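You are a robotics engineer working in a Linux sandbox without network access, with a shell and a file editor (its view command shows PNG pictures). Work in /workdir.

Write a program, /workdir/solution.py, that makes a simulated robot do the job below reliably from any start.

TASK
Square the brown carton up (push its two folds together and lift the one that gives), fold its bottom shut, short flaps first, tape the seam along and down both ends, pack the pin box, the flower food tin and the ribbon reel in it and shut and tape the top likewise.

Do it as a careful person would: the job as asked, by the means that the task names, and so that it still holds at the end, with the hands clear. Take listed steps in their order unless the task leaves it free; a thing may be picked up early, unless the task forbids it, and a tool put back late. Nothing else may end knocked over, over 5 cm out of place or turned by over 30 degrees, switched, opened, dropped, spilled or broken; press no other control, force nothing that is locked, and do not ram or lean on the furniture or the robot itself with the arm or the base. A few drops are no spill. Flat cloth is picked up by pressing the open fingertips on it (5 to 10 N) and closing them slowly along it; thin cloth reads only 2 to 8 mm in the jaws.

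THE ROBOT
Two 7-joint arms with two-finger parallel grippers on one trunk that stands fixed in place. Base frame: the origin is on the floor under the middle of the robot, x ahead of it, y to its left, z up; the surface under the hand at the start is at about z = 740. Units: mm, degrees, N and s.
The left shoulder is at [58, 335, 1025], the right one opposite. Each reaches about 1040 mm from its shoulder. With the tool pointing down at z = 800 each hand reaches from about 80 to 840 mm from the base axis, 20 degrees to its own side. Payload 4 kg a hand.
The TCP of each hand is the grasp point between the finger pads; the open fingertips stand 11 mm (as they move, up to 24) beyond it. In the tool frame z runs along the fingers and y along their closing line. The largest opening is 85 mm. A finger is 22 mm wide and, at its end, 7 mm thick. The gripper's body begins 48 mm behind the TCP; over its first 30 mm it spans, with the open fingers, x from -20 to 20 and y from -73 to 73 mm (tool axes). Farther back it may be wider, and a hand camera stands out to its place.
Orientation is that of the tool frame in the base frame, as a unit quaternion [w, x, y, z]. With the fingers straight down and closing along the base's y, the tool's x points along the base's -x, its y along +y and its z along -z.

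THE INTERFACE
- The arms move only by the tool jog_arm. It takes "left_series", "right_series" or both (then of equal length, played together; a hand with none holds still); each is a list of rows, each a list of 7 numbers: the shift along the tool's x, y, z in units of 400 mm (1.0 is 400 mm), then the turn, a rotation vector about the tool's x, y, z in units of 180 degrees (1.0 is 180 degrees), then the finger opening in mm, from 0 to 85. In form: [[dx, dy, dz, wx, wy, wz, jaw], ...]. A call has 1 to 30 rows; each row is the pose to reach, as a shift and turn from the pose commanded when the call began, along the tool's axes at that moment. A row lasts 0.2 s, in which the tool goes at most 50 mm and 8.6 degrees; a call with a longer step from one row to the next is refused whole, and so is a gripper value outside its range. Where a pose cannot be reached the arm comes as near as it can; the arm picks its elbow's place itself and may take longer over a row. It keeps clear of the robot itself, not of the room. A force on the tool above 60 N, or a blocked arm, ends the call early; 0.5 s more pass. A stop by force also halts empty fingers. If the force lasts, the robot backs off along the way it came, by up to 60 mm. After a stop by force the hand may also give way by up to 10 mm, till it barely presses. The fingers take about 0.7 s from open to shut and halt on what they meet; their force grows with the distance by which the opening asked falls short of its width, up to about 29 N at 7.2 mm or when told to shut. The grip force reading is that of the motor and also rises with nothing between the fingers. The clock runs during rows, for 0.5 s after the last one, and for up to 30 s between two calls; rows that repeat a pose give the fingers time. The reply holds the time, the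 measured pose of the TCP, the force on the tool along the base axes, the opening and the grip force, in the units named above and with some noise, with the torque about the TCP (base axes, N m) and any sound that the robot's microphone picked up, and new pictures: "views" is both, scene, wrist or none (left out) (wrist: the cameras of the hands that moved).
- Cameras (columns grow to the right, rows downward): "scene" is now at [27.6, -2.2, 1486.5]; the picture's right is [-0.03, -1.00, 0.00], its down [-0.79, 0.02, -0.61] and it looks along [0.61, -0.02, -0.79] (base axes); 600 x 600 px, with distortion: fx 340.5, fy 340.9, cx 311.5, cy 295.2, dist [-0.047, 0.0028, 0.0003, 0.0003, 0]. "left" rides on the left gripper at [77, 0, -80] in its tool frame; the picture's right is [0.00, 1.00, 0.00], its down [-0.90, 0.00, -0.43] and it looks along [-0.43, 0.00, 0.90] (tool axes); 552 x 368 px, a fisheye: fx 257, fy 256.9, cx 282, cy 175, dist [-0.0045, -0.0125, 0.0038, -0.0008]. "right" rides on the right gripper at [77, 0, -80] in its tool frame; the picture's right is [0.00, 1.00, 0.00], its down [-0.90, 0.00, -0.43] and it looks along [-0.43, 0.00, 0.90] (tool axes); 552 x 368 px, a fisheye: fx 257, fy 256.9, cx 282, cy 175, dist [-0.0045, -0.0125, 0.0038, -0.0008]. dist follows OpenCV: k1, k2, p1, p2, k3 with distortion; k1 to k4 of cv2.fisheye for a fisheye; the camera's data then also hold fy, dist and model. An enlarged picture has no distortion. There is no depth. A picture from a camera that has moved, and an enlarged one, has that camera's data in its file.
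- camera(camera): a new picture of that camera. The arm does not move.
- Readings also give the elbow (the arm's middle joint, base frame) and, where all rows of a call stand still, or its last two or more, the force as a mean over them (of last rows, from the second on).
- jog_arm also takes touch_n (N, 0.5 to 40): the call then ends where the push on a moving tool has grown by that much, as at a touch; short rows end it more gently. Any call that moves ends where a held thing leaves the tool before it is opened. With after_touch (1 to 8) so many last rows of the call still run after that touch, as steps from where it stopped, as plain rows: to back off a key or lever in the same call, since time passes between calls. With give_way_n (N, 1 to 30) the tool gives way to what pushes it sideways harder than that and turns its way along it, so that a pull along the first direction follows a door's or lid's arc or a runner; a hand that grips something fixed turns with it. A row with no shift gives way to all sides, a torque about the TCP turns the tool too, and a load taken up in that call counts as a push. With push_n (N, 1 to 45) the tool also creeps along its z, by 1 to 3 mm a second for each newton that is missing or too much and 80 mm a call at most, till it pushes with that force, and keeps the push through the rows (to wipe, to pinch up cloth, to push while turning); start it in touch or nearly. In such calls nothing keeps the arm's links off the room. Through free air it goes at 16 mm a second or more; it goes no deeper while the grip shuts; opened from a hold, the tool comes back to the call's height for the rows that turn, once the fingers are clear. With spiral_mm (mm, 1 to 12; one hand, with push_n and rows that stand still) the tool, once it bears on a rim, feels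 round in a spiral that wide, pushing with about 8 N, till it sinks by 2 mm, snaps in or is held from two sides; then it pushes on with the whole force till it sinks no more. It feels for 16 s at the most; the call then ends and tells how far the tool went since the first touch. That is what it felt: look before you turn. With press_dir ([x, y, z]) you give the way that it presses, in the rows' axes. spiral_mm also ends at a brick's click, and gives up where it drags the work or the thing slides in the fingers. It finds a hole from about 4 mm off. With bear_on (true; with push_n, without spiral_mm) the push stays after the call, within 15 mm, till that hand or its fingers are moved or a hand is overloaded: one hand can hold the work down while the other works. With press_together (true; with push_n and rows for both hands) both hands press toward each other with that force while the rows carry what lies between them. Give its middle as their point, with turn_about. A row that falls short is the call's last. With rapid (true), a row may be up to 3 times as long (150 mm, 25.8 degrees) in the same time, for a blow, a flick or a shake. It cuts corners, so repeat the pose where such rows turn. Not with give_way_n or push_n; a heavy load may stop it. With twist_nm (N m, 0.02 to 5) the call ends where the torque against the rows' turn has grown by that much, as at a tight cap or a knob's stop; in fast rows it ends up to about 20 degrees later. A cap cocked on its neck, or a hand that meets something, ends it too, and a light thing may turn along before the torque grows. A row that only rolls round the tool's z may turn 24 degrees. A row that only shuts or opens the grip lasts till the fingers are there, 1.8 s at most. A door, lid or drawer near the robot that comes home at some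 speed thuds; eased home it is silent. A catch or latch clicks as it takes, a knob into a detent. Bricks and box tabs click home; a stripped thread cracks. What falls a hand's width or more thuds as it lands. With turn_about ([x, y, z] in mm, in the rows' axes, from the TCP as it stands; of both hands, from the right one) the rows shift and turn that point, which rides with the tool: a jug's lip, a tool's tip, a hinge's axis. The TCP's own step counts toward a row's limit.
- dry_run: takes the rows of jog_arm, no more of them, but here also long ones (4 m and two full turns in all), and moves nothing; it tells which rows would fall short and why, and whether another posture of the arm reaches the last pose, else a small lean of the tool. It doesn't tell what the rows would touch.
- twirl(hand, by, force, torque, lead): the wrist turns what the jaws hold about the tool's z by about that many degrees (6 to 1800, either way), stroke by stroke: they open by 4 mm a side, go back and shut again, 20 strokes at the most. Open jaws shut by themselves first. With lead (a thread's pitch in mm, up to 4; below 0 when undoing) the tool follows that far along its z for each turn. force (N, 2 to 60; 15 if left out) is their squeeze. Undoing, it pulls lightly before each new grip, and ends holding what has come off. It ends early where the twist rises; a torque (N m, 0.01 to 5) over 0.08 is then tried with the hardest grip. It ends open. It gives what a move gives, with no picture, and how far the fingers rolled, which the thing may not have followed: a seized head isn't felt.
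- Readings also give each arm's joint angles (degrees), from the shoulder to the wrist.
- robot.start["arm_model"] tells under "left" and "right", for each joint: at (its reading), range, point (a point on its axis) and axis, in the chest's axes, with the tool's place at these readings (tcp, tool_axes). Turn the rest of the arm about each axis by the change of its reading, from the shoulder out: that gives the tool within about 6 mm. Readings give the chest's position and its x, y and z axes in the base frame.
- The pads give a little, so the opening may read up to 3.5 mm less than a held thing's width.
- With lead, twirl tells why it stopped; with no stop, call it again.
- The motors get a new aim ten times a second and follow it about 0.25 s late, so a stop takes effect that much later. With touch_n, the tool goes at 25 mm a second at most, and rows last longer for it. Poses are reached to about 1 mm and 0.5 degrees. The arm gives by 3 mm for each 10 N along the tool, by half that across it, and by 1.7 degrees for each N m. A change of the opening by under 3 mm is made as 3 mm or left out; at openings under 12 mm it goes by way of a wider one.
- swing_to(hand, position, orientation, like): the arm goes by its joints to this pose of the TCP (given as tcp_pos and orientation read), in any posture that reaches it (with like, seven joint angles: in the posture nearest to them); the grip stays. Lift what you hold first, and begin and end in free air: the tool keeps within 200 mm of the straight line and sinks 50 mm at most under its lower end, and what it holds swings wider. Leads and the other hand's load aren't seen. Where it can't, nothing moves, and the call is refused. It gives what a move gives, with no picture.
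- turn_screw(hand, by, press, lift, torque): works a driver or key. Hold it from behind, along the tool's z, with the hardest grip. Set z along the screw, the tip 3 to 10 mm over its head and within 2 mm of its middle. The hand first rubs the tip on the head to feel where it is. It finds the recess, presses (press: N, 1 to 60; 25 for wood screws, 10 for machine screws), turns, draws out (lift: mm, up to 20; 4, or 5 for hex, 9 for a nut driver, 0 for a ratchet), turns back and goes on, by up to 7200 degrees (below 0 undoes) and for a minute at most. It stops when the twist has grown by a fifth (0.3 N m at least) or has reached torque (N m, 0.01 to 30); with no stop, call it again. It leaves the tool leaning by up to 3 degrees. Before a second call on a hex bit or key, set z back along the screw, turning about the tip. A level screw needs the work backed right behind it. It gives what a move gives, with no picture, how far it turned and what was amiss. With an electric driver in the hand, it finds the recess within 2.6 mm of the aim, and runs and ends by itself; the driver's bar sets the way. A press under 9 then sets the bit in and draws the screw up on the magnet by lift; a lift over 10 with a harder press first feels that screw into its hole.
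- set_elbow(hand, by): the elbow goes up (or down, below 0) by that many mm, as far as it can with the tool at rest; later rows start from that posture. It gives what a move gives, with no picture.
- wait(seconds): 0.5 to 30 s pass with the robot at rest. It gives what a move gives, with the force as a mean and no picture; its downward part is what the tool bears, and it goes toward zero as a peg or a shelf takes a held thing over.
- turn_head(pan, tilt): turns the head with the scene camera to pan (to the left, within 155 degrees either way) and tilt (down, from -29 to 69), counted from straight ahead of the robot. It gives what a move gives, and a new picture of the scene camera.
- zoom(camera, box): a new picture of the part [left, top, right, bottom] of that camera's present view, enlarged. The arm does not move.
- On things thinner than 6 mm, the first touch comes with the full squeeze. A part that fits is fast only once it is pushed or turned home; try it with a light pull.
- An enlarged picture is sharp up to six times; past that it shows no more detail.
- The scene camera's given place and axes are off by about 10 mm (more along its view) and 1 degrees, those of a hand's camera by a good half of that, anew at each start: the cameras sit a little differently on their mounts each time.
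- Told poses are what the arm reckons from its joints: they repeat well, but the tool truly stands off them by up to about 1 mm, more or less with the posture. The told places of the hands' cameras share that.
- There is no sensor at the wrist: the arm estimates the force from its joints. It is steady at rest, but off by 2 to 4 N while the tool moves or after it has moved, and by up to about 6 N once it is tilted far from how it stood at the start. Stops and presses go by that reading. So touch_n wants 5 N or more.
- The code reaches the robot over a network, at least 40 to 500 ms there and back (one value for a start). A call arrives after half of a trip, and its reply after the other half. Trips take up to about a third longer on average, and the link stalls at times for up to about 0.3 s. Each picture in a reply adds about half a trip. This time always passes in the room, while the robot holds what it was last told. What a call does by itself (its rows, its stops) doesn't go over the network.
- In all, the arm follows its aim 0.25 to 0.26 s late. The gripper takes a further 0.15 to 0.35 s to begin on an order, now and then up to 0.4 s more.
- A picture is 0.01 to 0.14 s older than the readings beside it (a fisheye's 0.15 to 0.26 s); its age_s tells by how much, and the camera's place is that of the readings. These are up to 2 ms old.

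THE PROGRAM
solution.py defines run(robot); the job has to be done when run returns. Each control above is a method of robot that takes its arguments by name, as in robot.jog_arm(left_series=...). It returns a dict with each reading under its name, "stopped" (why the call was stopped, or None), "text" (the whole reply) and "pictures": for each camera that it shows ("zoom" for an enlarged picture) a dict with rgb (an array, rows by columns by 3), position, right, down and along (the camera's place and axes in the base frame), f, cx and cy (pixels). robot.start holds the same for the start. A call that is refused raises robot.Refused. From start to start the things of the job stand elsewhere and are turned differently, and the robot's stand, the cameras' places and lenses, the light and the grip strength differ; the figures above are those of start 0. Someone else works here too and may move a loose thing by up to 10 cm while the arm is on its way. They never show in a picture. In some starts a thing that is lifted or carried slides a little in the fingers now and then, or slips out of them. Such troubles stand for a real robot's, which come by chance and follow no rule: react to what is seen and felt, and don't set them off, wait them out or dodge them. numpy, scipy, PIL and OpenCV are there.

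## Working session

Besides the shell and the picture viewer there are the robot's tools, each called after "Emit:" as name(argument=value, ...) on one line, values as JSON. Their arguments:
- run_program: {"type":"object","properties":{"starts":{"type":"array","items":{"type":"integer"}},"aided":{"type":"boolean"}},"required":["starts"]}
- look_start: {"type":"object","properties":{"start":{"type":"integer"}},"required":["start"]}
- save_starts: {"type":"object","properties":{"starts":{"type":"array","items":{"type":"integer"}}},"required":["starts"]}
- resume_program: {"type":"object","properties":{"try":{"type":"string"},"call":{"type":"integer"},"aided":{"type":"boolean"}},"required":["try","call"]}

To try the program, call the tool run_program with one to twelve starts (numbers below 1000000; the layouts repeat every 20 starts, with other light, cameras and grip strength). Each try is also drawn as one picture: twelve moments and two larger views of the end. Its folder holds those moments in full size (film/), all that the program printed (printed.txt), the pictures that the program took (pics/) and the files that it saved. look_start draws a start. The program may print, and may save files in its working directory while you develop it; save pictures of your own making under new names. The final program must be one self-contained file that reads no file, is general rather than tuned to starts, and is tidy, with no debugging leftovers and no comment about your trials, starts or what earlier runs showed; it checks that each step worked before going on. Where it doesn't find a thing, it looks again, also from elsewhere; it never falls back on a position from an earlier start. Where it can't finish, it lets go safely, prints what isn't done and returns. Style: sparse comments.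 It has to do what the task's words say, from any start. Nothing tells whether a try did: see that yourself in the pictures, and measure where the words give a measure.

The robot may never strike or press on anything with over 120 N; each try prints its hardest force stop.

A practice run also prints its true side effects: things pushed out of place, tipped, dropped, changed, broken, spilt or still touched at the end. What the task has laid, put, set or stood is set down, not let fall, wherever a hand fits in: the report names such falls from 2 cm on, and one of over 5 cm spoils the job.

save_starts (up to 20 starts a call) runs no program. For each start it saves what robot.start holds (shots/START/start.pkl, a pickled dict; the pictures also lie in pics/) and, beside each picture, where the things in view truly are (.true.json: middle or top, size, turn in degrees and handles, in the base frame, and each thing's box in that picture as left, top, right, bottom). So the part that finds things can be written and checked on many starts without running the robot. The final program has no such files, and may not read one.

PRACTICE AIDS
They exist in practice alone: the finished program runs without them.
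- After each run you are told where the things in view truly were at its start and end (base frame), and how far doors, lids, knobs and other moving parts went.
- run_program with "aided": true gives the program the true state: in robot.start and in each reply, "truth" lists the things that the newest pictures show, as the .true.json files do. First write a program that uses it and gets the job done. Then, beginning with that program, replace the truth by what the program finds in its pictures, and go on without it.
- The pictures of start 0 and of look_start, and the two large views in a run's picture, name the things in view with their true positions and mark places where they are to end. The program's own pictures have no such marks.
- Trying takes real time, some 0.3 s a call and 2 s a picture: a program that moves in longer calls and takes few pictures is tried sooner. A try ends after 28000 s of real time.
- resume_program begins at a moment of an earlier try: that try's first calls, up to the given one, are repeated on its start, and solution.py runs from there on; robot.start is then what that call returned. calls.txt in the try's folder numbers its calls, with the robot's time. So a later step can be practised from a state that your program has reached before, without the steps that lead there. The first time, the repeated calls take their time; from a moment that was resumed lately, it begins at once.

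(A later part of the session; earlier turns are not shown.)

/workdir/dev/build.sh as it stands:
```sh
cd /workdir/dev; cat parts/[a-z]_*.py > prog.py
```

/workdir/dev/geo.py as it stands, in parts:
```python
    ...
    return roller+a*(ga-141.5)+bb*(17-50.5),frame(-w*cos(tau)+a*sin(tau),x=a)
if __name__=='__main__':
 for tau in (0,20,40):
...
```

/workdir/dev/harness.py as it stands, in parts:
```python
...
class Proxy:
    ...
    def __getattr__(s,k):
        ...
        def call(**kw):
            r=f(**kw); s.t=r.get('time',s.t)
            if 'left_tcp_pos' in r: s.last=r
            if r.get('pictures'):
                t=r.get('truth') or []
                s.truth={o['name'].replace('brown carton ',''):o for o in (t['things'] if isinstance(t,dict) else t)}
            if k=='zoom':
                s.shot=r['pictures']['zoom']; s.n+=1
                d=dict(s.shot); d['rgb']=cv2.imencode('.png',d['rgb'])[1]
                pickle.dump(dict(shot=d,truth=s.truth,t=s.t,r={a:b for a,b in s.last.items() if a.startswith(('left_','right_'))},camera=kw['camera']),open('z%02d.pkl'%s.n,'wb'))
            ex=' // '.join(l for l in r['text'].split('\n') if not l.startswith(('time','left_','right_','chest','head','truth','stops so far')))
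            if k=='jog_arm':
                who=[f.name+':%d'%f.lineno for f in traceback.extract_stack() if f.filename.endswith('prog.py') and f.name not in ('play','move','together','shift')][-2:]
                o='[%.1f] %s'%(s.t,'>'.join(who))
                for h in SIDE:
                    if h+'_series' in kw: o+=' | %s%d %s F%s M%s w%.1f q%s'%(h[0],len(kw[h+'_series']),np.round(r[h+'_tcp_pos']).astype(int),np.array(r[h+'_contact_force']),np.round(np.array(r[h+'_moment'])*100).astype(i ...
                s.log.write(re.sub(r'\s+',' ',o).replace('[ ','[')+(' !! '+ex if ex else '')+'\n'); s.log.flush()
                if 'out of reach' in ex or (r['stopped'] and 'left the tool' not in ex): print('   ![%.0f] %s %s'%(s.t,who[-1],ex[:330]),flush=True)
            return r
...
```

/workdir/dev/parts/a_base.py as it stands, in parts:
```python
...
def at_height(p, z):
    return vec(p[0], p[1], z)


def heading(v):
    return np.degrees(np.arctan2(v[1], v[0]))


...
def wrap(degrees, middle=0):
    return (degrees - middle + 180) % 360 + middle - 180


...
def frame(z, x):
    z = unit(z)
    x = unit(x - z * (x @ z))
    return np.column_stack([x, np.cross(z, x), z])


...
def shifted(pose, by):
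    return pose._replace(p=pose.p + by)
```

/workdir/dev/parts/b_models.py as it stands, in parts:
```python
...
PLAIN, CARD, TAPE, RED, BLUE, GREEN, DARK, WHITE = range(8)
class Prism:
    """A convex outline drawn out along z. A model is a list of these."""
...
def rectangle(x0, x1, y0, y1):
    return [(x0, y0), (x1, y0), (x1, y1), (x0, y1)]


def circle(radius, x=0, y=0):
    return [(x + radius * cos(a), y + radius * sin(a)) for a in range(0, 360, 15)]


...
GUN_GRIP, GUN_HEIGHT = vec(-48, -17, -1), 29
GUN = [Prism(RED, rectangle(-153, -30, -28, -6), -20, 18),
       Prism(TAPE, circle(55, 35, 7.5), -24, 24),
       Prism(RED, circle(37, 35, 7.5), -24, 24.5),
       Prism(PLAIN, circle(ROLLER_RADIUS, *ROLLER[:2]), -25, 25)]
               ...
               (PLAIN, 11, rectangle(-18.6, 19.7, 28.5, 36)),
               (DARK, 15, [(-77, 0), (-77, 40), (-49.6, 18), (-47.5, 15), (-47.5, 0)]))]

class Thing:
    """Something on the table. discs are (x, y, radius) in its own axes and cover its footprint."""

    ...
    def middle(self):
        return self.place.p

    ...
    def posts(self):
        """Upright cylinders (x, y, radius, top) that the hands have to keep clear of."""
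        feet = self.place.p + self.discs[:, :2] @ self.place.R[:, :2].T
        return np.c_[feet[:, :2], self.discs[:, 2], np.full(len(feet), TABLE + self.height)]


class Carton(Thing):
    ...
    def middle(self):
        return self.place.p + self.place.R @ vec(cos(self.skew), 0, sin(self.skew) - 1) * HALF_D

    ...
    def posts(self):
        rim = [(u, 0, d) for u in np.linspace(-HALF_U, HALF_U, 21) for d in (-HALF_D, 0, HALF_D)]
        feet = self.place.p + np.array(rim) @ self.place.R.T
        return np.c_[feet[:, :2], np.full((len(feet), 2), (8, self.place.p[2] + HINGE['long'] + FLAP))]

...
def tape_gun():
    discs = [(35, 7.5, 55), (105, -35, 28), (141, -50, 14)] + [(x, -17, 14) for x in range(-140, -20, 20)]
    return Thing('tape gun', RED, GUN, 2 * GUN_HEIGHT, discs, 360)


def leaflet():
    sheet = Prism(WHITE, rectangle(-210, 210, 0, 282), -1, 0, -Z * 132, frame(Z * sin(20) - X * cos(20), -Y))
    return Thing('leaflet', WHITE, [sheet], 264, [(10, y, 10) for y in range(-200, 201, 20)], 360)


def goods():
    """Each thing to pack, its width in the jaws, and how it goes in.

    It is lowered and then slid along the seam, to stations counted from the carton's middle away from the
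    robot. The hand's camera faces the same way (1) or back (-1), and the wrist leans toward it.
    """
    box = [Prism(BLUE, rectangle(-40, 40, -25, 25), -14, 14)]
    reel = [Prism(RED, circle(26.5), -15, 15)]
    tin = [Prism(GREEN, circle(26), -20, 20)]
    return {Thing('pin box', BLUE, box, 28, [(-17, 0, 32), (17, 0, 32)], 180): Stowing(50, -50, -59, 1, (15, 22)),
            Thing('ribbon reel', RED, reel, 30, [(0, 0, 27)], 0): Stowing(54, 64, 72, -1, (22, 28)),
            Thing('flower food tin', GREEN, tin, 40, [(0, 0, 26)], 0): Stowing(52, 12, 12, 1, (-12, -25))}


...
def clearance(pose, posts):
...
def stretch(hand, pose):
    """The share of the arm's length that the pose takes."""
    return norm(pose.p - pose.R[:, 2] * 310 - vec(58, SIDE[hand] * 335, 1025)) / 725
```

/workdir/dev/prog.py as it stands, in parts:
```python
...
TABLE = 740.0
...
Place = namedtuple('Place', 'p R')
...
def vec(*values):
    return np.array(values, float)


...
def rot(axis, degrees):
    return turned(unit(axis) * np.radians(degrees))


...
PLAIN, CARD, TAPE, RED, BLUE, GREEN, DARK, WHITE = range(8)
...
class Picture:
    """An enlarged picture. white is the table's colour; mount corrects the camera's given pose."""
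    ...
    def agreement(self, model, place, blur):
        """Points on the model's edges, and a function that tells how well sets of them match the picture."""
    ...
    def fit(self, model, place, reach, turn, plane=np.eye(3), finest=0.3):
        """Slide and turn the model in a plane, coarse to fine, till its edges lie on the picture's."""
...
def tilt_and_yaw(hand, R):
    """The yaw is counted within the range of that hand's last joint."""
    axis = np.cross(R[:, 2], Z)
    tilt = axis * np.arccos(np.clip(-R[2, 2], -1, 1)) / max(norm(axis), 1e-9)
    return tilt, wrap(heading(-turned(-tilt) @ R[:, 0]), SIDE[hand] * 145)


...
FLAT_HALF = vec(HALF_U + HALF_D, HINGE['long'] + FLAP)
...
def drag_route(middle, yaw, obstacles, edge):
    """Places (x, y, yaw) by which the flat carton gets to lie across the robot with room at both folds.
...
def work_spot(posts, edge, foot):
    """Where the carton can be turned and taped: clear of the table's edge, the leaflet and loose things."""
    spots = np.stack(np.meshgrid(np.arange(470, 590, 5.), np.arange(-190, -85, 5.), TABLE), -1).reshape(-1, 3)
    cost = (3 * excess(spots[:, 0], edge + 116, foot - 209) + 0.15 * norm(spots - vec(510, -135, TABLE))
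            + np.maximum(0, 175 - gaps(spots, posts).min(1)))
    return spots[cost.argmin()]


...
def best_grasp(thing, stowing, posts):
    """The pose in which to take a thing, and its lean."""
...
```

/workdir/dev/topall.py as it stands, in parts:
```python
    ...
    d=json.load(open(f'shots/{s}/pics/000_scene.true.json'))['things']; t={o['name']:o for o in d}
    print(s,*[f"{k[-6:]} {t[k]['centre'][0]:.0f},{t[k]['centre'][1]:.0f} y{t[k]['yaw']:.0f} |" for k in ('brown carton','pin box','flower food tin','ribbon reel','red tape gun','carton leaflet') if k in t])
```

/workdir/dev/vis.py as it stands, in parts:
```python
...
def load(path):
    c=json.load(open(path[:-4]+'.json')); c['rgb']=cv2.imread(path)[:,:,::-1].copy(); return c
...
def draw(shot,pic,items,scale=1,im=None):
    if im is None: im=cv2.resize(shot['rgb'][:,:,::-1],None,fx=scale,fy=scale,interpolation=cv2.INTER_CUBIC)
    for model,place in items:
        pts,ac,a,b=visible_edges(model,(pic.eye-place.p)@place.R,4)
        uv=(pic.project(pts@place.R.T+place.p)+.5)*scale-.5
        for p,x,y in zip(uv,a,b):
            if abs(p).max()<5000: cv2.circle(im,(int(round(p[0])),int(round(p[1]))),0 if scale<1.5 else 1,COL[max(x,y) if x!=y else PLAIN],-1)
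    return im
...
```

View /workdir/m.png

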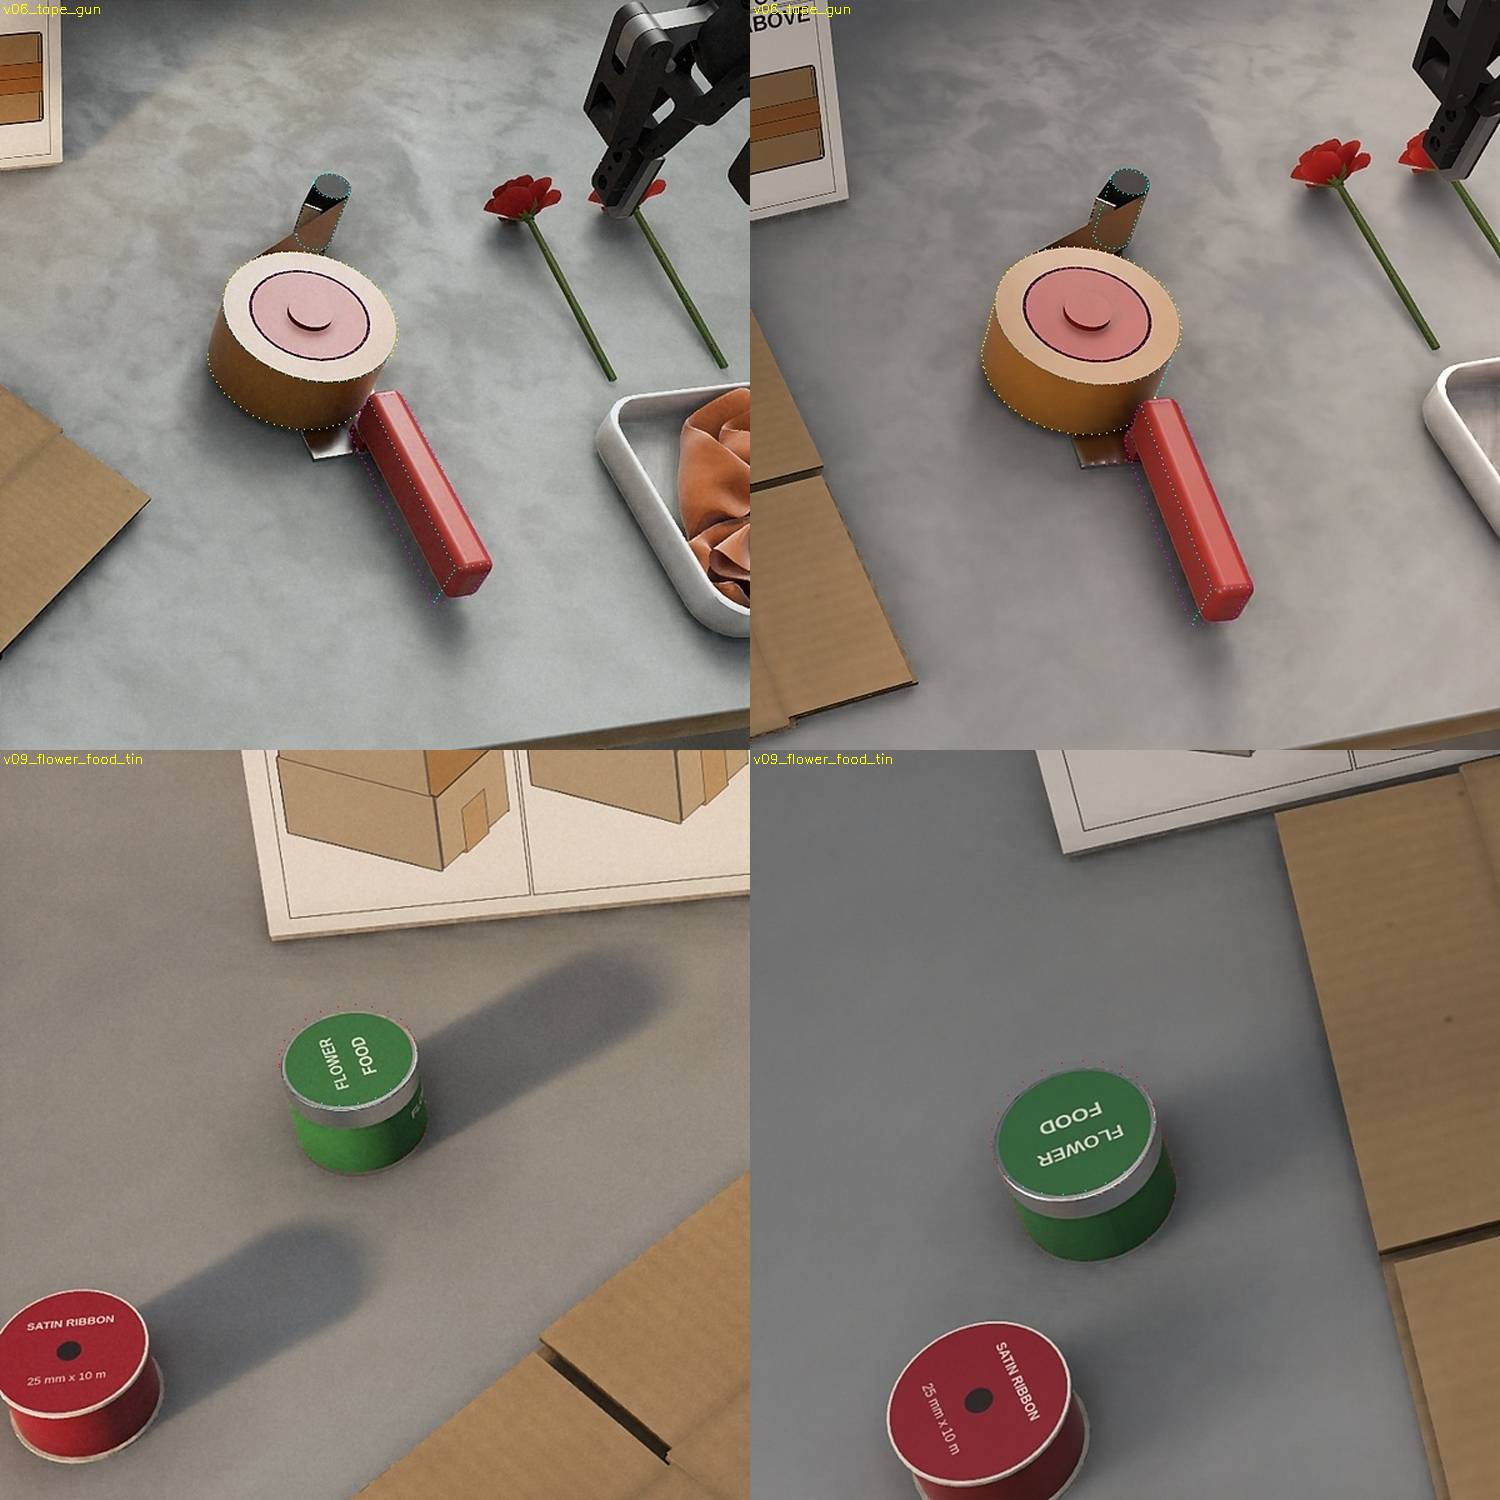

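```bash
cd /workdir/dev; cat > fitgun.py <<'EOF'
from vis import *
from scipy.optimize import minimize
def get(run,n,name):
    d=pickle.load(open('/workdir/runs/%s/z%02d.pkl'%(run,n),'rb')); d['shot']['rgb']=cv2.imdecode(d['shot']['rgb'],1)
    s=pickle.load(open(sorted(glob.glob('/workdir/runs/%s/step_02*'%run))[0],'rb'))
    t=d['truth'][name]
    return d['shot'],Picture(d['shot'],s['eyes']['white'],s['eyes']['mount']),Place(vec(*t['centre']),rot(Z,t['yaw'])),t
def sc(pic,m,pl,b=1.0):
    pts,match=pic.agreement(m,pl,b); return match(pts[None])[0]
def coord(f,x,steps):
    x=np.array(x,float); best=f(x)
    for s in steps:
        imp=True
        while imp:
            imp=False
            for i in range(len(x)):
                for k in (s,-s):
                    y=x.copy(); y[i]+=k; v=f(y)
                    if v>best+1e-4: best,x,imp=v,y,True
    return x,best
G=[get(r,6,'red tape gun') for r in ('037_start0','037_start13')]
for g in G: print(g[3])
def handle(p):
    x0,x1,y0,y1,z0,z1=p; c=2.5
    o=[(y0+c,z0),(y1-c,z0),(y1,z0+c),(y1,z1-c),(y1-c,z1),(y0+c,z1),(y0,z1-c),(y0,z0+c)]
    return [Prism(RED,o,x0,x1,axes=np.c_[Y,Z,X])]
def roll(p): return [Prism(TAPE,circle(p[2],p[0],p[1]),p[3],p[4]),Prism(RED,circle(p[5],p[0],p[1]),p[3],p[4]+.5)]
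def roller(p): return [Prism(PLAIN,circle(p[2],p[0],p[1]),-25,p[3])]
r,b=coord(lambda p:sum(sc(g[1],roll(p),g[2],1.5) for g in G),[37,7.5,55,-24,24,37],[1,.5]); print('roll',r,b)
h,b=coord(lambda p:sum(sc(g[1],handle(p),g[2],1.5) for g in G),[-150,-30,-28,-6,-14,16],[2,1,.5]); print('handle',h,b)
q,b=coord(lambda p:sum(sc(g[1],roller(p),g[2],1.) for g in G),[143,-50.5,12,25],[1,.5]); print('roller',q,b)
ims=[]
for g in G:
    im=draw(g[0],g[1],[(roll(r)+handle(h)+roller(q),g[2])],2); ims.append(im[300:1350,350:1150])
    print(im.shape)
cv2.imwrite('/workdir/m.png',np.hstack(ims))
T=[get(r,9,'flower food tin') for r in ('037_start0','037_start13')]
def tin(p): return [Prism(GREEN,circle(p[0]),-20,p[1]),Prism(PLAIN,circle(p[3]),p[1],19.5),Prism(GREEN,circle(p[2]),19,20)]
t,b=coord(lambda p:sum(sc(g[1],tin(p),g[2],1.) for g in T),[25.5,10,24,26],[1,.5]); print('tin',t,b)
for g in T: print(g[1].fit(tin(t),g[2],10,0).p-g[2].p)
EOF
python3 fitgun.py
```

```text
{'name': 'red tape gun', 'centre': [548.0, -420.0, 769.0], 'size': [307.0, 125.0, 58.0], 'yaw': 3.0, 'tilt': 0, 'foot_top_z': [740.0, 798.0], 'handles': [[455.0, -442.0, 769.0]]}
{'name': 'red tape gun', 'centre': [536.0, -392.0, 769.0], 'size': [307.0, 125.0, 58.0], 'yaw': -5.0, 'tilt': 0, 'foot_top_z': [740.0, 798.0], 'handles': [[441.0, -402.0, 769.0]]}
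roll [ 37.5   8.5  54.5 -23.5  24.   37.5] 2.06602473369361
handle [-150.   -24.   -28.5   -8.5  -17.5   15.5] 2.21616624884878
roller [142.5 -51.5  12.5  26. ] 1.0217530844162808
(1200, 1200, 3)
(1200, 1200, 3)
tin [23.5 10.  24.5 25. ] 2.0058462992515205
[ 1.2 -0.3  0. ]
[-0.5 -0.3  0. ]
```

View /workdir/m.png

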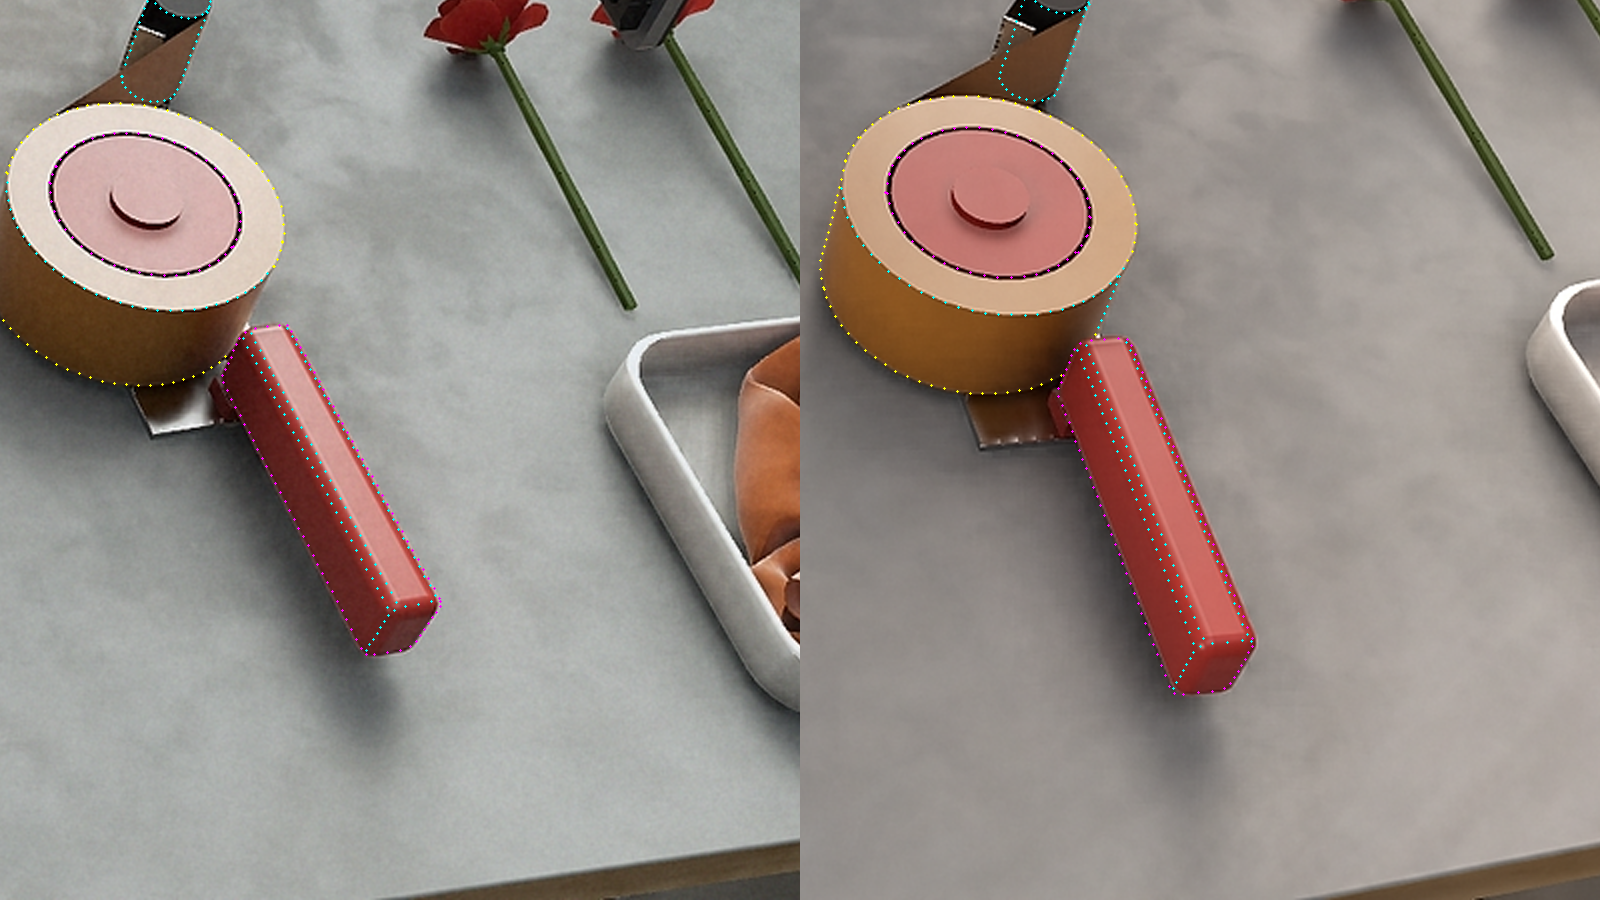

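```bash
cd /workdir/dev; python3 - <<'EOF'
p='parts/b_models.py'; s=open(p).read()
s=s.replace("""GUN = [Prism(RED, rectangle(-153, -30, -28, -6), -20, 18),
       Prism(TAPE, circle(55, 35, 7.5), -24, 24),
       Prism(RED, circle(37, 35, 7.5), -24, 24.5),""","""GUN = [Prism(RED, rectangle(-151, -25, -27, -8), -16, 15),
       Prism(TAPE, circle(54.5, 36.5, 8), -24, 24),
       Prism(RED, circle(37.5, 36.5, 8), -24, 24.5),""")
s=s.replace("""    tin = [Prism(GREEN, circle(26), -20, 20)]""","""    tin = [Prism(GREEN, circle(24.5), -20, 20), Prism(PLAIN, circle(25.7), 10, 19.5)]""")
s=s.replace("(DARK, 15, [(-77, 0), (-77, 40), (-49.6, 18), (-47.5, 15), (-47.5, 0)]))]\n\nclass","(DARK, 15, [(-77, 0), (-77, 40), (-49.6, 18), (-47.5, 15), (-47.5, 0)]))]\n\n\nclass")
open(p,'w').write(s)
EOF
sh build.sh
cat > plancheck.py <<'EOF'
from vis import *
import matplotlib; matplotlib.use('Agg')
EOF
python3 -c "import matplotlib" ; cat > plancheck.py <<'EOF'
from vis import *
def layout(i):
    t={o['name']:o for o in json.load(open(glob.glob('/workdir/shots/%d/pics/*scene.true.json'%i)[0]))['things']}
    c=Carton(); o=t['brown carton']; R=rot(Z,o['yaw'])
    for k in ('brown carton back wall','brown carton right wall'):
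        if k in t and (vec(*t[k]['centre'])-o['centre'])@R[:,0]<0: R=rot(Z,180)@R; break
    c.place=Place(vec(*o['centre'])+Z*71.75,R)
    gun=tape_gun(); o=t['red tape gun']; gun.place=Place(vec(*o['centre']),rot(Z,o['yaw']))
    if (vec(*o['handles'][0])-o['centre'])@gun.place.R[:,0]>0: gun.place=Place(gun.place.p,rot(Z,180)@gun.place.R)
    lf=leaflet(); o=t['carton leaflet']; R=rot(Z,wrap(o['yaw']+90,0) if abs(wrap(o['yaw']+90))<90 else o['yaw']-90); lf.place=Place(vec(*o['centre'])-R[:,0]*92,R)
    G=goods()
    for g in G:
        if g.name in t: g.place=Place(vec(*t[g.name]['centre']),rot(Z,t[g.name]['yaw']))
        else: print(i,'missing',g.name)
    return c,gun,lf,G
if __name__=='__main__':
  ims=[]
  for i in range(20):
    c,gun,lf,G=layout(i); edge=min(400,c.middle()[0]-130)
    im=np.full((400,500,3),255,np.uint8); P=lambda p:(int(250-(p[1]+130)*.45),int(400-(p[0]-200)*.55*.82))
    obstacles=[np.c_[t.posts()[:,:3],np.full(len(t.discs),w)] for t,w in ((lf,6),(gun,2),*((g,1) for g in G))]
    t0=time.time(); r=drag_route(c.middle(),heading(c.place.R[:,0]),obstacles,edge); dt=time.time()-t0
    for o in obstacles:
        for p in o: cv2.circle(im,P(p),int(p[2]*.45),(0,0,200),1)
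    def rect(x,y,yaw,col,half=FLAT_HALF):
        R=rot(Z,yaw); pts=[P(vec(x,y,0)+R@vec(a*half[0],b*half[1],0)) for a,b in ((1,1),(1,-1),(-1,-1),(-1,1))]
        cv2.polylines(im,[np.array(pts)],True,col,1)
    for s in r[::3]: rect(*s,(200,200,200))
    rect(*c.middle()[:2],heading(c.place.R[:,0]),(0,150,0))
    f=r[-1] if len(r) else (*c.middle()[:2],heading(c.place.R[:,0]))
    rect(*f,(255,0,0)); rect(*f,(255,0,255),(220,62))
    cv2.line(im,P((edge,-700)),P((edge,400)),(0,0,0))
    spot=work_spot(np.vstack([t.posts() for t in [gun,*G]]),edge,lf.posts()[:,0].min()-10); cv2.circle(im,P(spot),int(125*.45),(0,160,255),1)
    c.skew=90; c.place=Place(at_height(spot,TABLE+53),frame(Y,X))
    o=''
    rest=list(G)
    for g in G:
        rest.remove(g); posts=np.vstack([t.posts() for t in [c,lf,gun,*rest]])
        pose,lean=best_grasp(g,G[g],posts); tilt,yaw=tilt_and_yaw('left',pose.R)
        o+=' | %s lean %d roll %d yaw %d room %d str %.2f'%(g.name[:3],lean,np.degrees(np.arcsin(pose.R[2,1])),yaw,min(clearance(shifted(pose,Z*k),posts) for k in (0,40)),stretch('left',pose))
    print(i,'%.1fs'%dt,len(r),np.round(f),spot[:2],o)
    cv2.putText(im,str(i),(5,20),0,.7,(0,0,0)); ims.append(im[60:360,50:450])
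  cv2.imwrite('/workdir/m.png',np.vstack([np.hstack(ims[k:k+4]) for k in range(0,20,4)]))
EOF
python3 plancheck.py
```

```text
0 1.0s 8 [482. -80. -87.] [ 510. -135.]  | pin lean 15 roll 0 yaw 184 room 55 str 0.63 | rib lean 22 roll 0 yaw 14 room 81 str 0.60 | flo lean -12 roll 0 yaw 180 room 29 str 0.85
1 0.8s 6 [ 552. -171.  -87.] [ 520. -135.]  | pin lean 15 roll 0 yaw 205 room 27 str 0.89 | rib lean 22 roll 0 yaw 12 room 81 str 0.57 | flo lean -12 roll 0 yaw 177 room 36 str 0.81
2 0.9s 0 [ 554. -169.  -99.] [ 520. -135.]  | pin lean 15 roll -9 yaw 136 room 42 str 0.93 | rib lean 22 roll 0 yaw 10 room 46 str 0.45 | flo lean -12 roll 0 yaw 174 room 91 str 0.59Traceback (most recent call last):
  File "<string>", line 1, in <module>
    import matplotlib
ModuleNotFoundError: No module named 'matplotlib'
Traceback (most recent call last):
  File "/workdir/dev/plancheck.py", line 19, in <module>
    c,gun,lf,G=layout(i); edge=min(400,c.middle()[0]-130)
               ~~~~~~^^^
  File "/workdir/dev/plancheck.py", line 4, in layout
    c=Carton(); o=t['brown carton']; R=rot(Z,o['yaw'])
                  ~^^^^^^^^^^^^^^^^
KeyError: 'brown carton'
```

View /workdir/m.png

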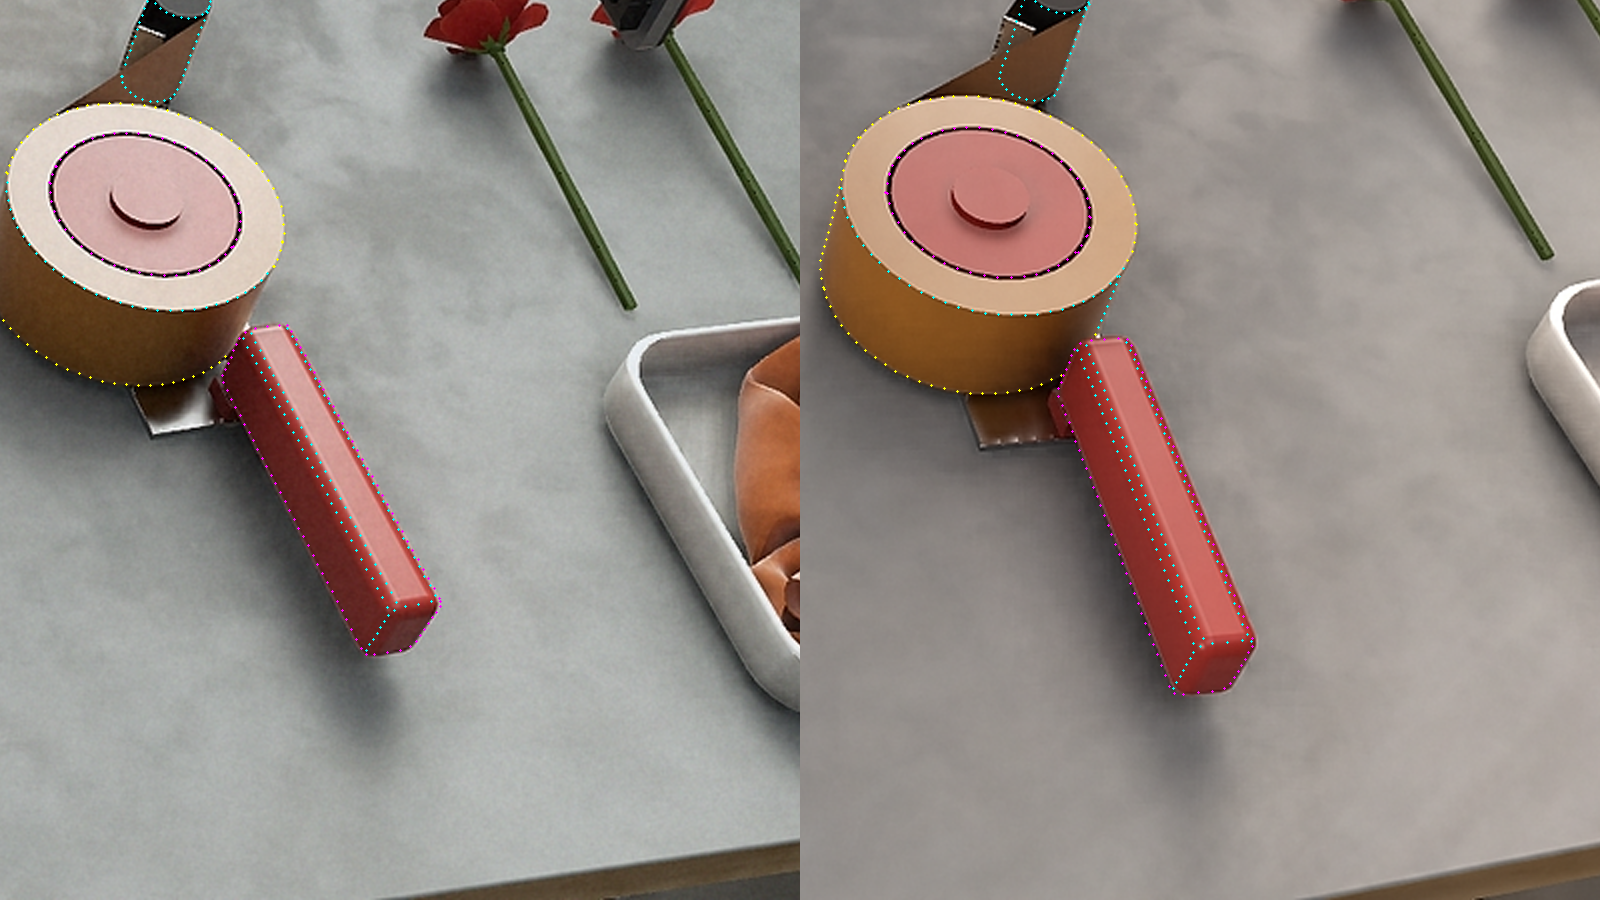

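```bash
cd /workdir/dev; python3 - <<'EOF'
s=open('plancheck.py').read()
s=s.replace("""    t={o['name']:o for o in json.load(open(glob.glob('/workdir/shots/%d/pics/*scene.true.json'%i)[0]))['things']}
""","""    t={o['name']:o for f in glob.glob('/workdir/shots/%d/pics/*.true.json'%i) for o in json.load(open(f))['things']}
    if 'brown carton' not in t:
        o=t['brown carton inside']; R=rot(Z,o['yaw']); t['brown carton']=dict(centre=list(at_height(vec(*o['top'])+R[:,1]*44,742)),yaw=o['yaw']); print(i,'guess')
""")
open('plancheck.py','w').write(s)
EOF
python3 plancheck.py
```

```text
0 1.0s 8 [482. -80. -87.] [ 510. -135.]  | pin lean 15 roll 0 yaw 184 room 55 str 0.63 | rib lean 22 roll 0 yaw 14 room 81 str 0.60 | flo lean -12 roll 0 yaw 180 room 29 str 0.85
1 0.8s 6 [ 552. -171.  -87.] [ 520. -135.]  | pin lean 15 roll 0 yaw 205 room 27 str 0.89 | rib lean 22 roll 0 yaw 12 room 81 str 0.57 | flo lean -12 roll 0 yaw 177 room 36 str 0.81
2 0.9s 0 [ 554. -169.  -99.] [ 520. -135.]  | pin lean 15 roll -9 yaw 136 room 42 str 0.93 | rib lean 22 roll 0 yaw 10 room 46 str 0.45 | flo lean -12 roll 0 yaw 174 room 91 str 0.59
3 guess
3 0.8s 9 [ 572. -184.  -97.] [ 520. -135.]  | pin lean 15 roll 10 yaw 272 room 75 str 0.90 | rib lean 22 roll 0 yaw 2 room 106 str 0.45 | flo lean -12 roll 0 yaw 181 room 96 str 0.69
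4 guess
4 0.9s 5 [ 513. -127.  -96.] [ 520. -135.]  | pin lean 15 roll 0 yaw 245 room 55 str 0.83 | rib lean 22 roll 0 yaw 2 room 126 str 0.80 | flo lean -12 roll 0 yaw 184 room 150 str 0.53Traceback (most recent call last):
  File "/workdir/dev/plancheck.py", line 21, in <module>
    c,gun,lf,G=layout(i); edge=min(400,c.middle()[0]-130)
               ~~~~~~^^^
  File "/workdir/dev/plancheck.py", line 10, in layout
    gun=tape_gun(); o=t['red tape gun']; gun.place=Place(vec(*o['centre']),rot(Z,o['yaw']))
                      ~^^^^^^^^^^^^^^^^
KeyError: 'red tape gun'
```

View /workdir/m.png

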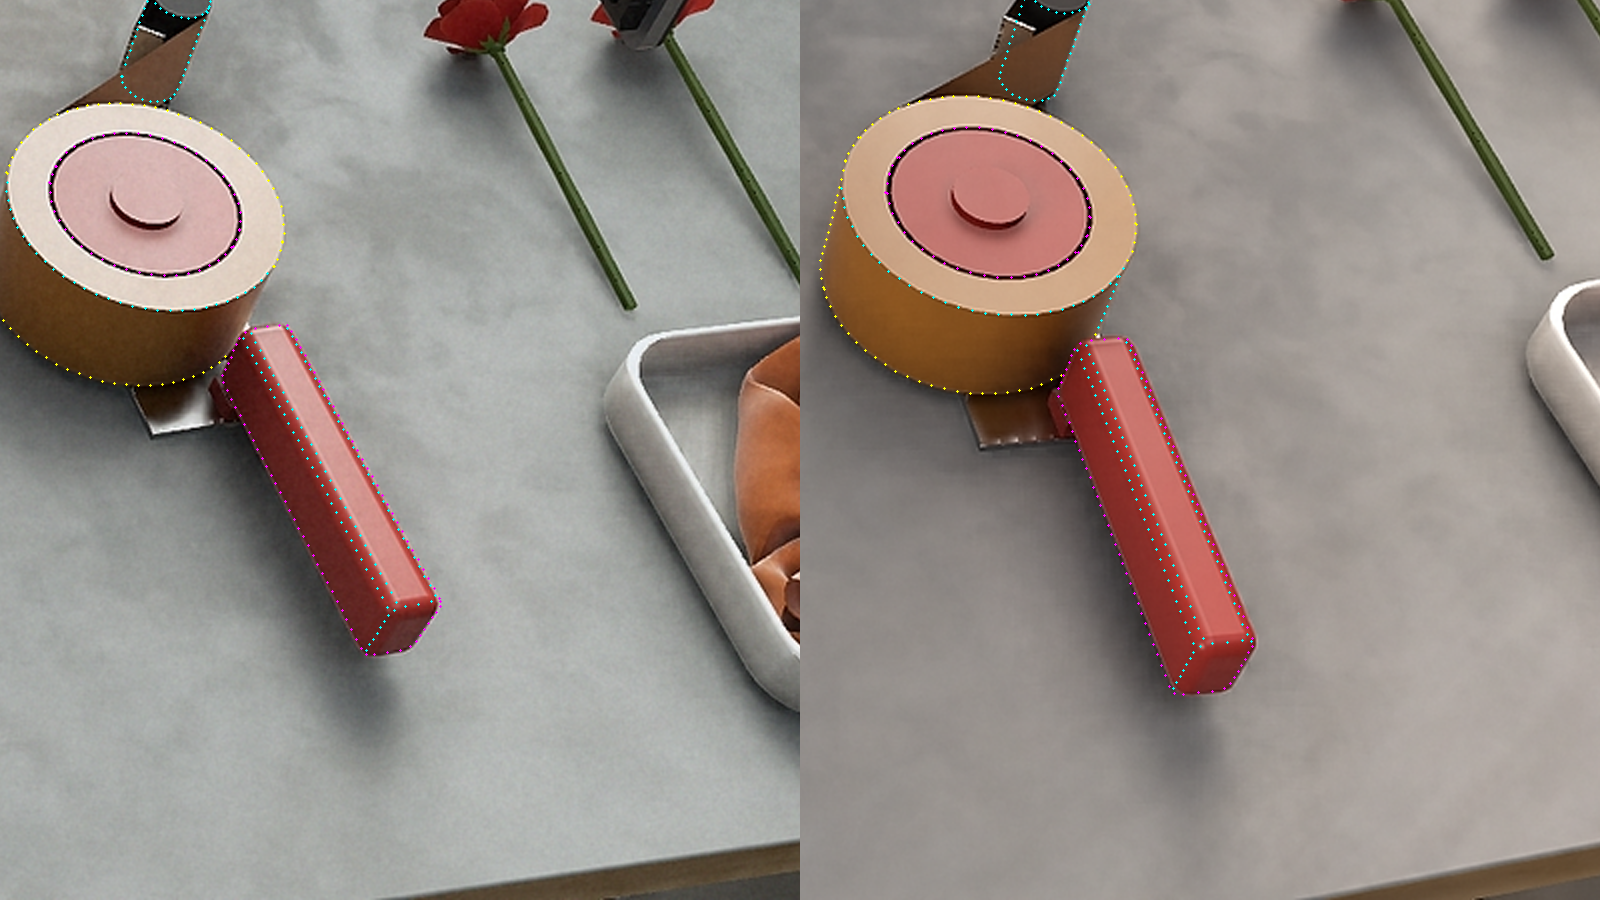

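```bash
cd /workdir/dev; python3 - <<'EOF'
s=open('plancheck.py').read()
s=s.replace("o=t['red tape gun'];","o=t.get('red tape gun',dict(centre=[580,-460,769],yaw=0,handles=[[480,-460,769]]));")
s=s.replace("o=t['carton leaflet'];","o=t.get('carton leaflet',dict(centre=[850,-100,873],yaw=-90));")
open('plancheck.py','w').write(s)
EOF
python3 plancheck.py
```

```text
0 0.9s 8 [482. -80. -87.] [ 510. -135.]  | pin lean 15 roll 0 yaw 184 room 55 str 0.63 | rib lean 22 roll 0 yaw 14 room 81 str 0.60 | flo lean -12 roll 0 yaw 180 room 29 str 0.85
1 0.8s 6 [ 552. -171.  -87.] [ 520. -135.]  | pin lean 15 roll 0 yaw 205 room 27 str 0.89 | rib lean 22 roll 0 yaw 12 room 81 str 0.57 | flo lean -12 roll 0 yaw 177 room 36 str 0.81
2 0.8s 0 [ 554. -169.  -99.] [ 520. -135.]  | pin lean 15 roll -9 yaw 136 room 42 str 0.93 | rib lean 22 roll 0 yaw 10 room 46 str 0.45 | flo lean -12 roll 0 yaw 174 room 91 str 0.59
3 guess
3 0.8s 9 [ 572. -184.  -97.] [ 520. -135.]  | pin lean 15 roll 10 yaw 272 room 75 str 0.90 | rib lean 22 roll 0 yaw 2 room 106 str 0.45 | flo lean -12 roll 0 yaw 181 room 96 str 0.69
4 guess
4 0.8s 5 [ 513. -127.  -96.] [ 520. -135.]  | pin lean 15 roll 0 yaw 245 room 55 str 0.83 | rib lean 22 roll 0 yaw 2 room 126 str 0.80 | flo lean -12 roll 0 yaw 184 room 150 str 0.53
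5 0.8s 4 [ 541. -182.  -85.] [ 520. -135.]  | pin lean 22 roll 0 yaw -32 room -2 str 0.89 | rib lean 22 roll 0 yaw 7 room 99 str 0.50 | flo lean -12 roll 0 yaw 184 room 92 str 0.71
6 0.9s 5 [474. -81. -86.] [ 510. -135.]  | pin lean 22 roll -18 yaw 278 room 12 str 0.93 | rib lean 22 roll 0 yaw 13 room 20 str 0.58 | flo lean -12 roll 0 yaw 177 room 199 str 0.49
7 0.8s 3 [ 474. -191.  -94.] [ 480. -135.]  | pin lean 15 roll 0 yaw 231 room 35 str 0.85 | rib lean 22 roll 0 yaw 4 room 77 str 0.42 | flo lean -12 roll 0 yaw 187 room 115 str 0.59
8 0.8s 0 [ 480. -197. -101.] [ 510. -135.]  | pin lean 15 roll 0 yaw 246 room 20 str 0.91 | rib lean 22 roll 10 yaw 277 room 13 str 0.84 | flo lean -12 roll 0 yaw 186 room 89 str 0.66
9 0.8s 3 [ 473. -126.  -97.] [ 510. -135.]  | pin lean 15 roll 0 yaw 130 room 35 str 0.93 | rib lean 22 roll 0 yaw 43 room 24 str 0.44 | flo lean -12 roll 0 yaw 173 room 115 str 0.55
10 guess
10 0.9s 6 [500. -81. -93.] [ 510. -135.]  | pin lean 15 roll -18 yaw 127 room 12 str 0.89 | rib lean 22 roll 0 yaw 19 room 103 str 0.42 | flo lean -12 roll 0 yaw 185 room 162 str 0.65
11 0.8s 4 [ 571. -155.  -87.] [ 520. -135.]  | pin lean 15 roll 0 yaw 4 room 27 str 0.84 | rib lean 22 roll 0 yaw 12 room 107 str 0.53 | flo lean -25 roll -18 yaw 146 room 2 str 0.84
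12 0.9s 3 [ 480. -204.  -93.] [ 510. -140.]  | pin lean 15 roll 10 yaw 193 room 21 str 0.91 | rib lean 22 roll 0 yaw 13 room 80 str 0.55 | flo lean -12 roll 0 yaw 179 room 26 str 0.78
13 0.8s 22 [ 501. -127.  -99.] [ 500. -135.]  | pin lean 15 roll 0 yaw 267 room 8 str 0.46 | rib lean 22 roll 0 yaw 6 room 42 str 0.47 | flo lean -12 roll 0 yaw 181 room 74 str 0.65
14 guess
14 0.9s 0 [ 572. -126.  -91.] [ 520. -135.]  | pin lean 15 roll 0 yaw 263 room 62 str 0.88 | rib lean 22 roll 0 yaw 2 room 36 str 0.74 | flo lean -12 roll 0 yaw 175 room 127 str 0.57
15 0.8s 3 [ 479. -176.  -86.] [ 510. -135.]  | pin lean 15 roll 0 yaw 129 room 37 str 0.80 | rib lean 22 roll 0 yaw 21 room 16 str 0.43 | flo lean -12 roll 0 yaw 175 room 60 str 0.56
16 0.9s 6 [ 460. -153.  -98.] [ 490. -135.]  | pin lean 15 roll 0 yaw 204 room 32 str 0.69 | rib lean 22 roll 0 yaw 9 room 67 str 0.61 | flo lean -12 roll 0 yaw 184 room 67 str 0.68
17 0.9s 2 [ 514. -169.  -83.] [ 510. -135.]  | pin lean 22 roll 0 yaw -35 room -10 str 0.90 | rib lean 22 roll 0 yaw 9 room 23 str 0.69 | flo lean -12 roll 0 yaw 178 room 125 str 0.61
18 0.9s 5 [586. -99. -94.] [ 520. -135.]  | pin lean 15 roll 0 yaw 132 room 95 str 0.89 | rib lean 22 roll 0 yaw 5 room 73 str 0.50 | flo lean -12 roll 0 yaw 180 room 48 str 0.93
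19 guess
19 0.8s 19 [ 538. -156.  267.] [ 520. -135.]  | pin lean 15 roll 0 yaw 134 room 99 str 0.74 | rib lean 22 roll 0 yaw 5 room 13 str 0.79 | flo lean -12 roll -10 yaw 85 room -12 str 0.93
```

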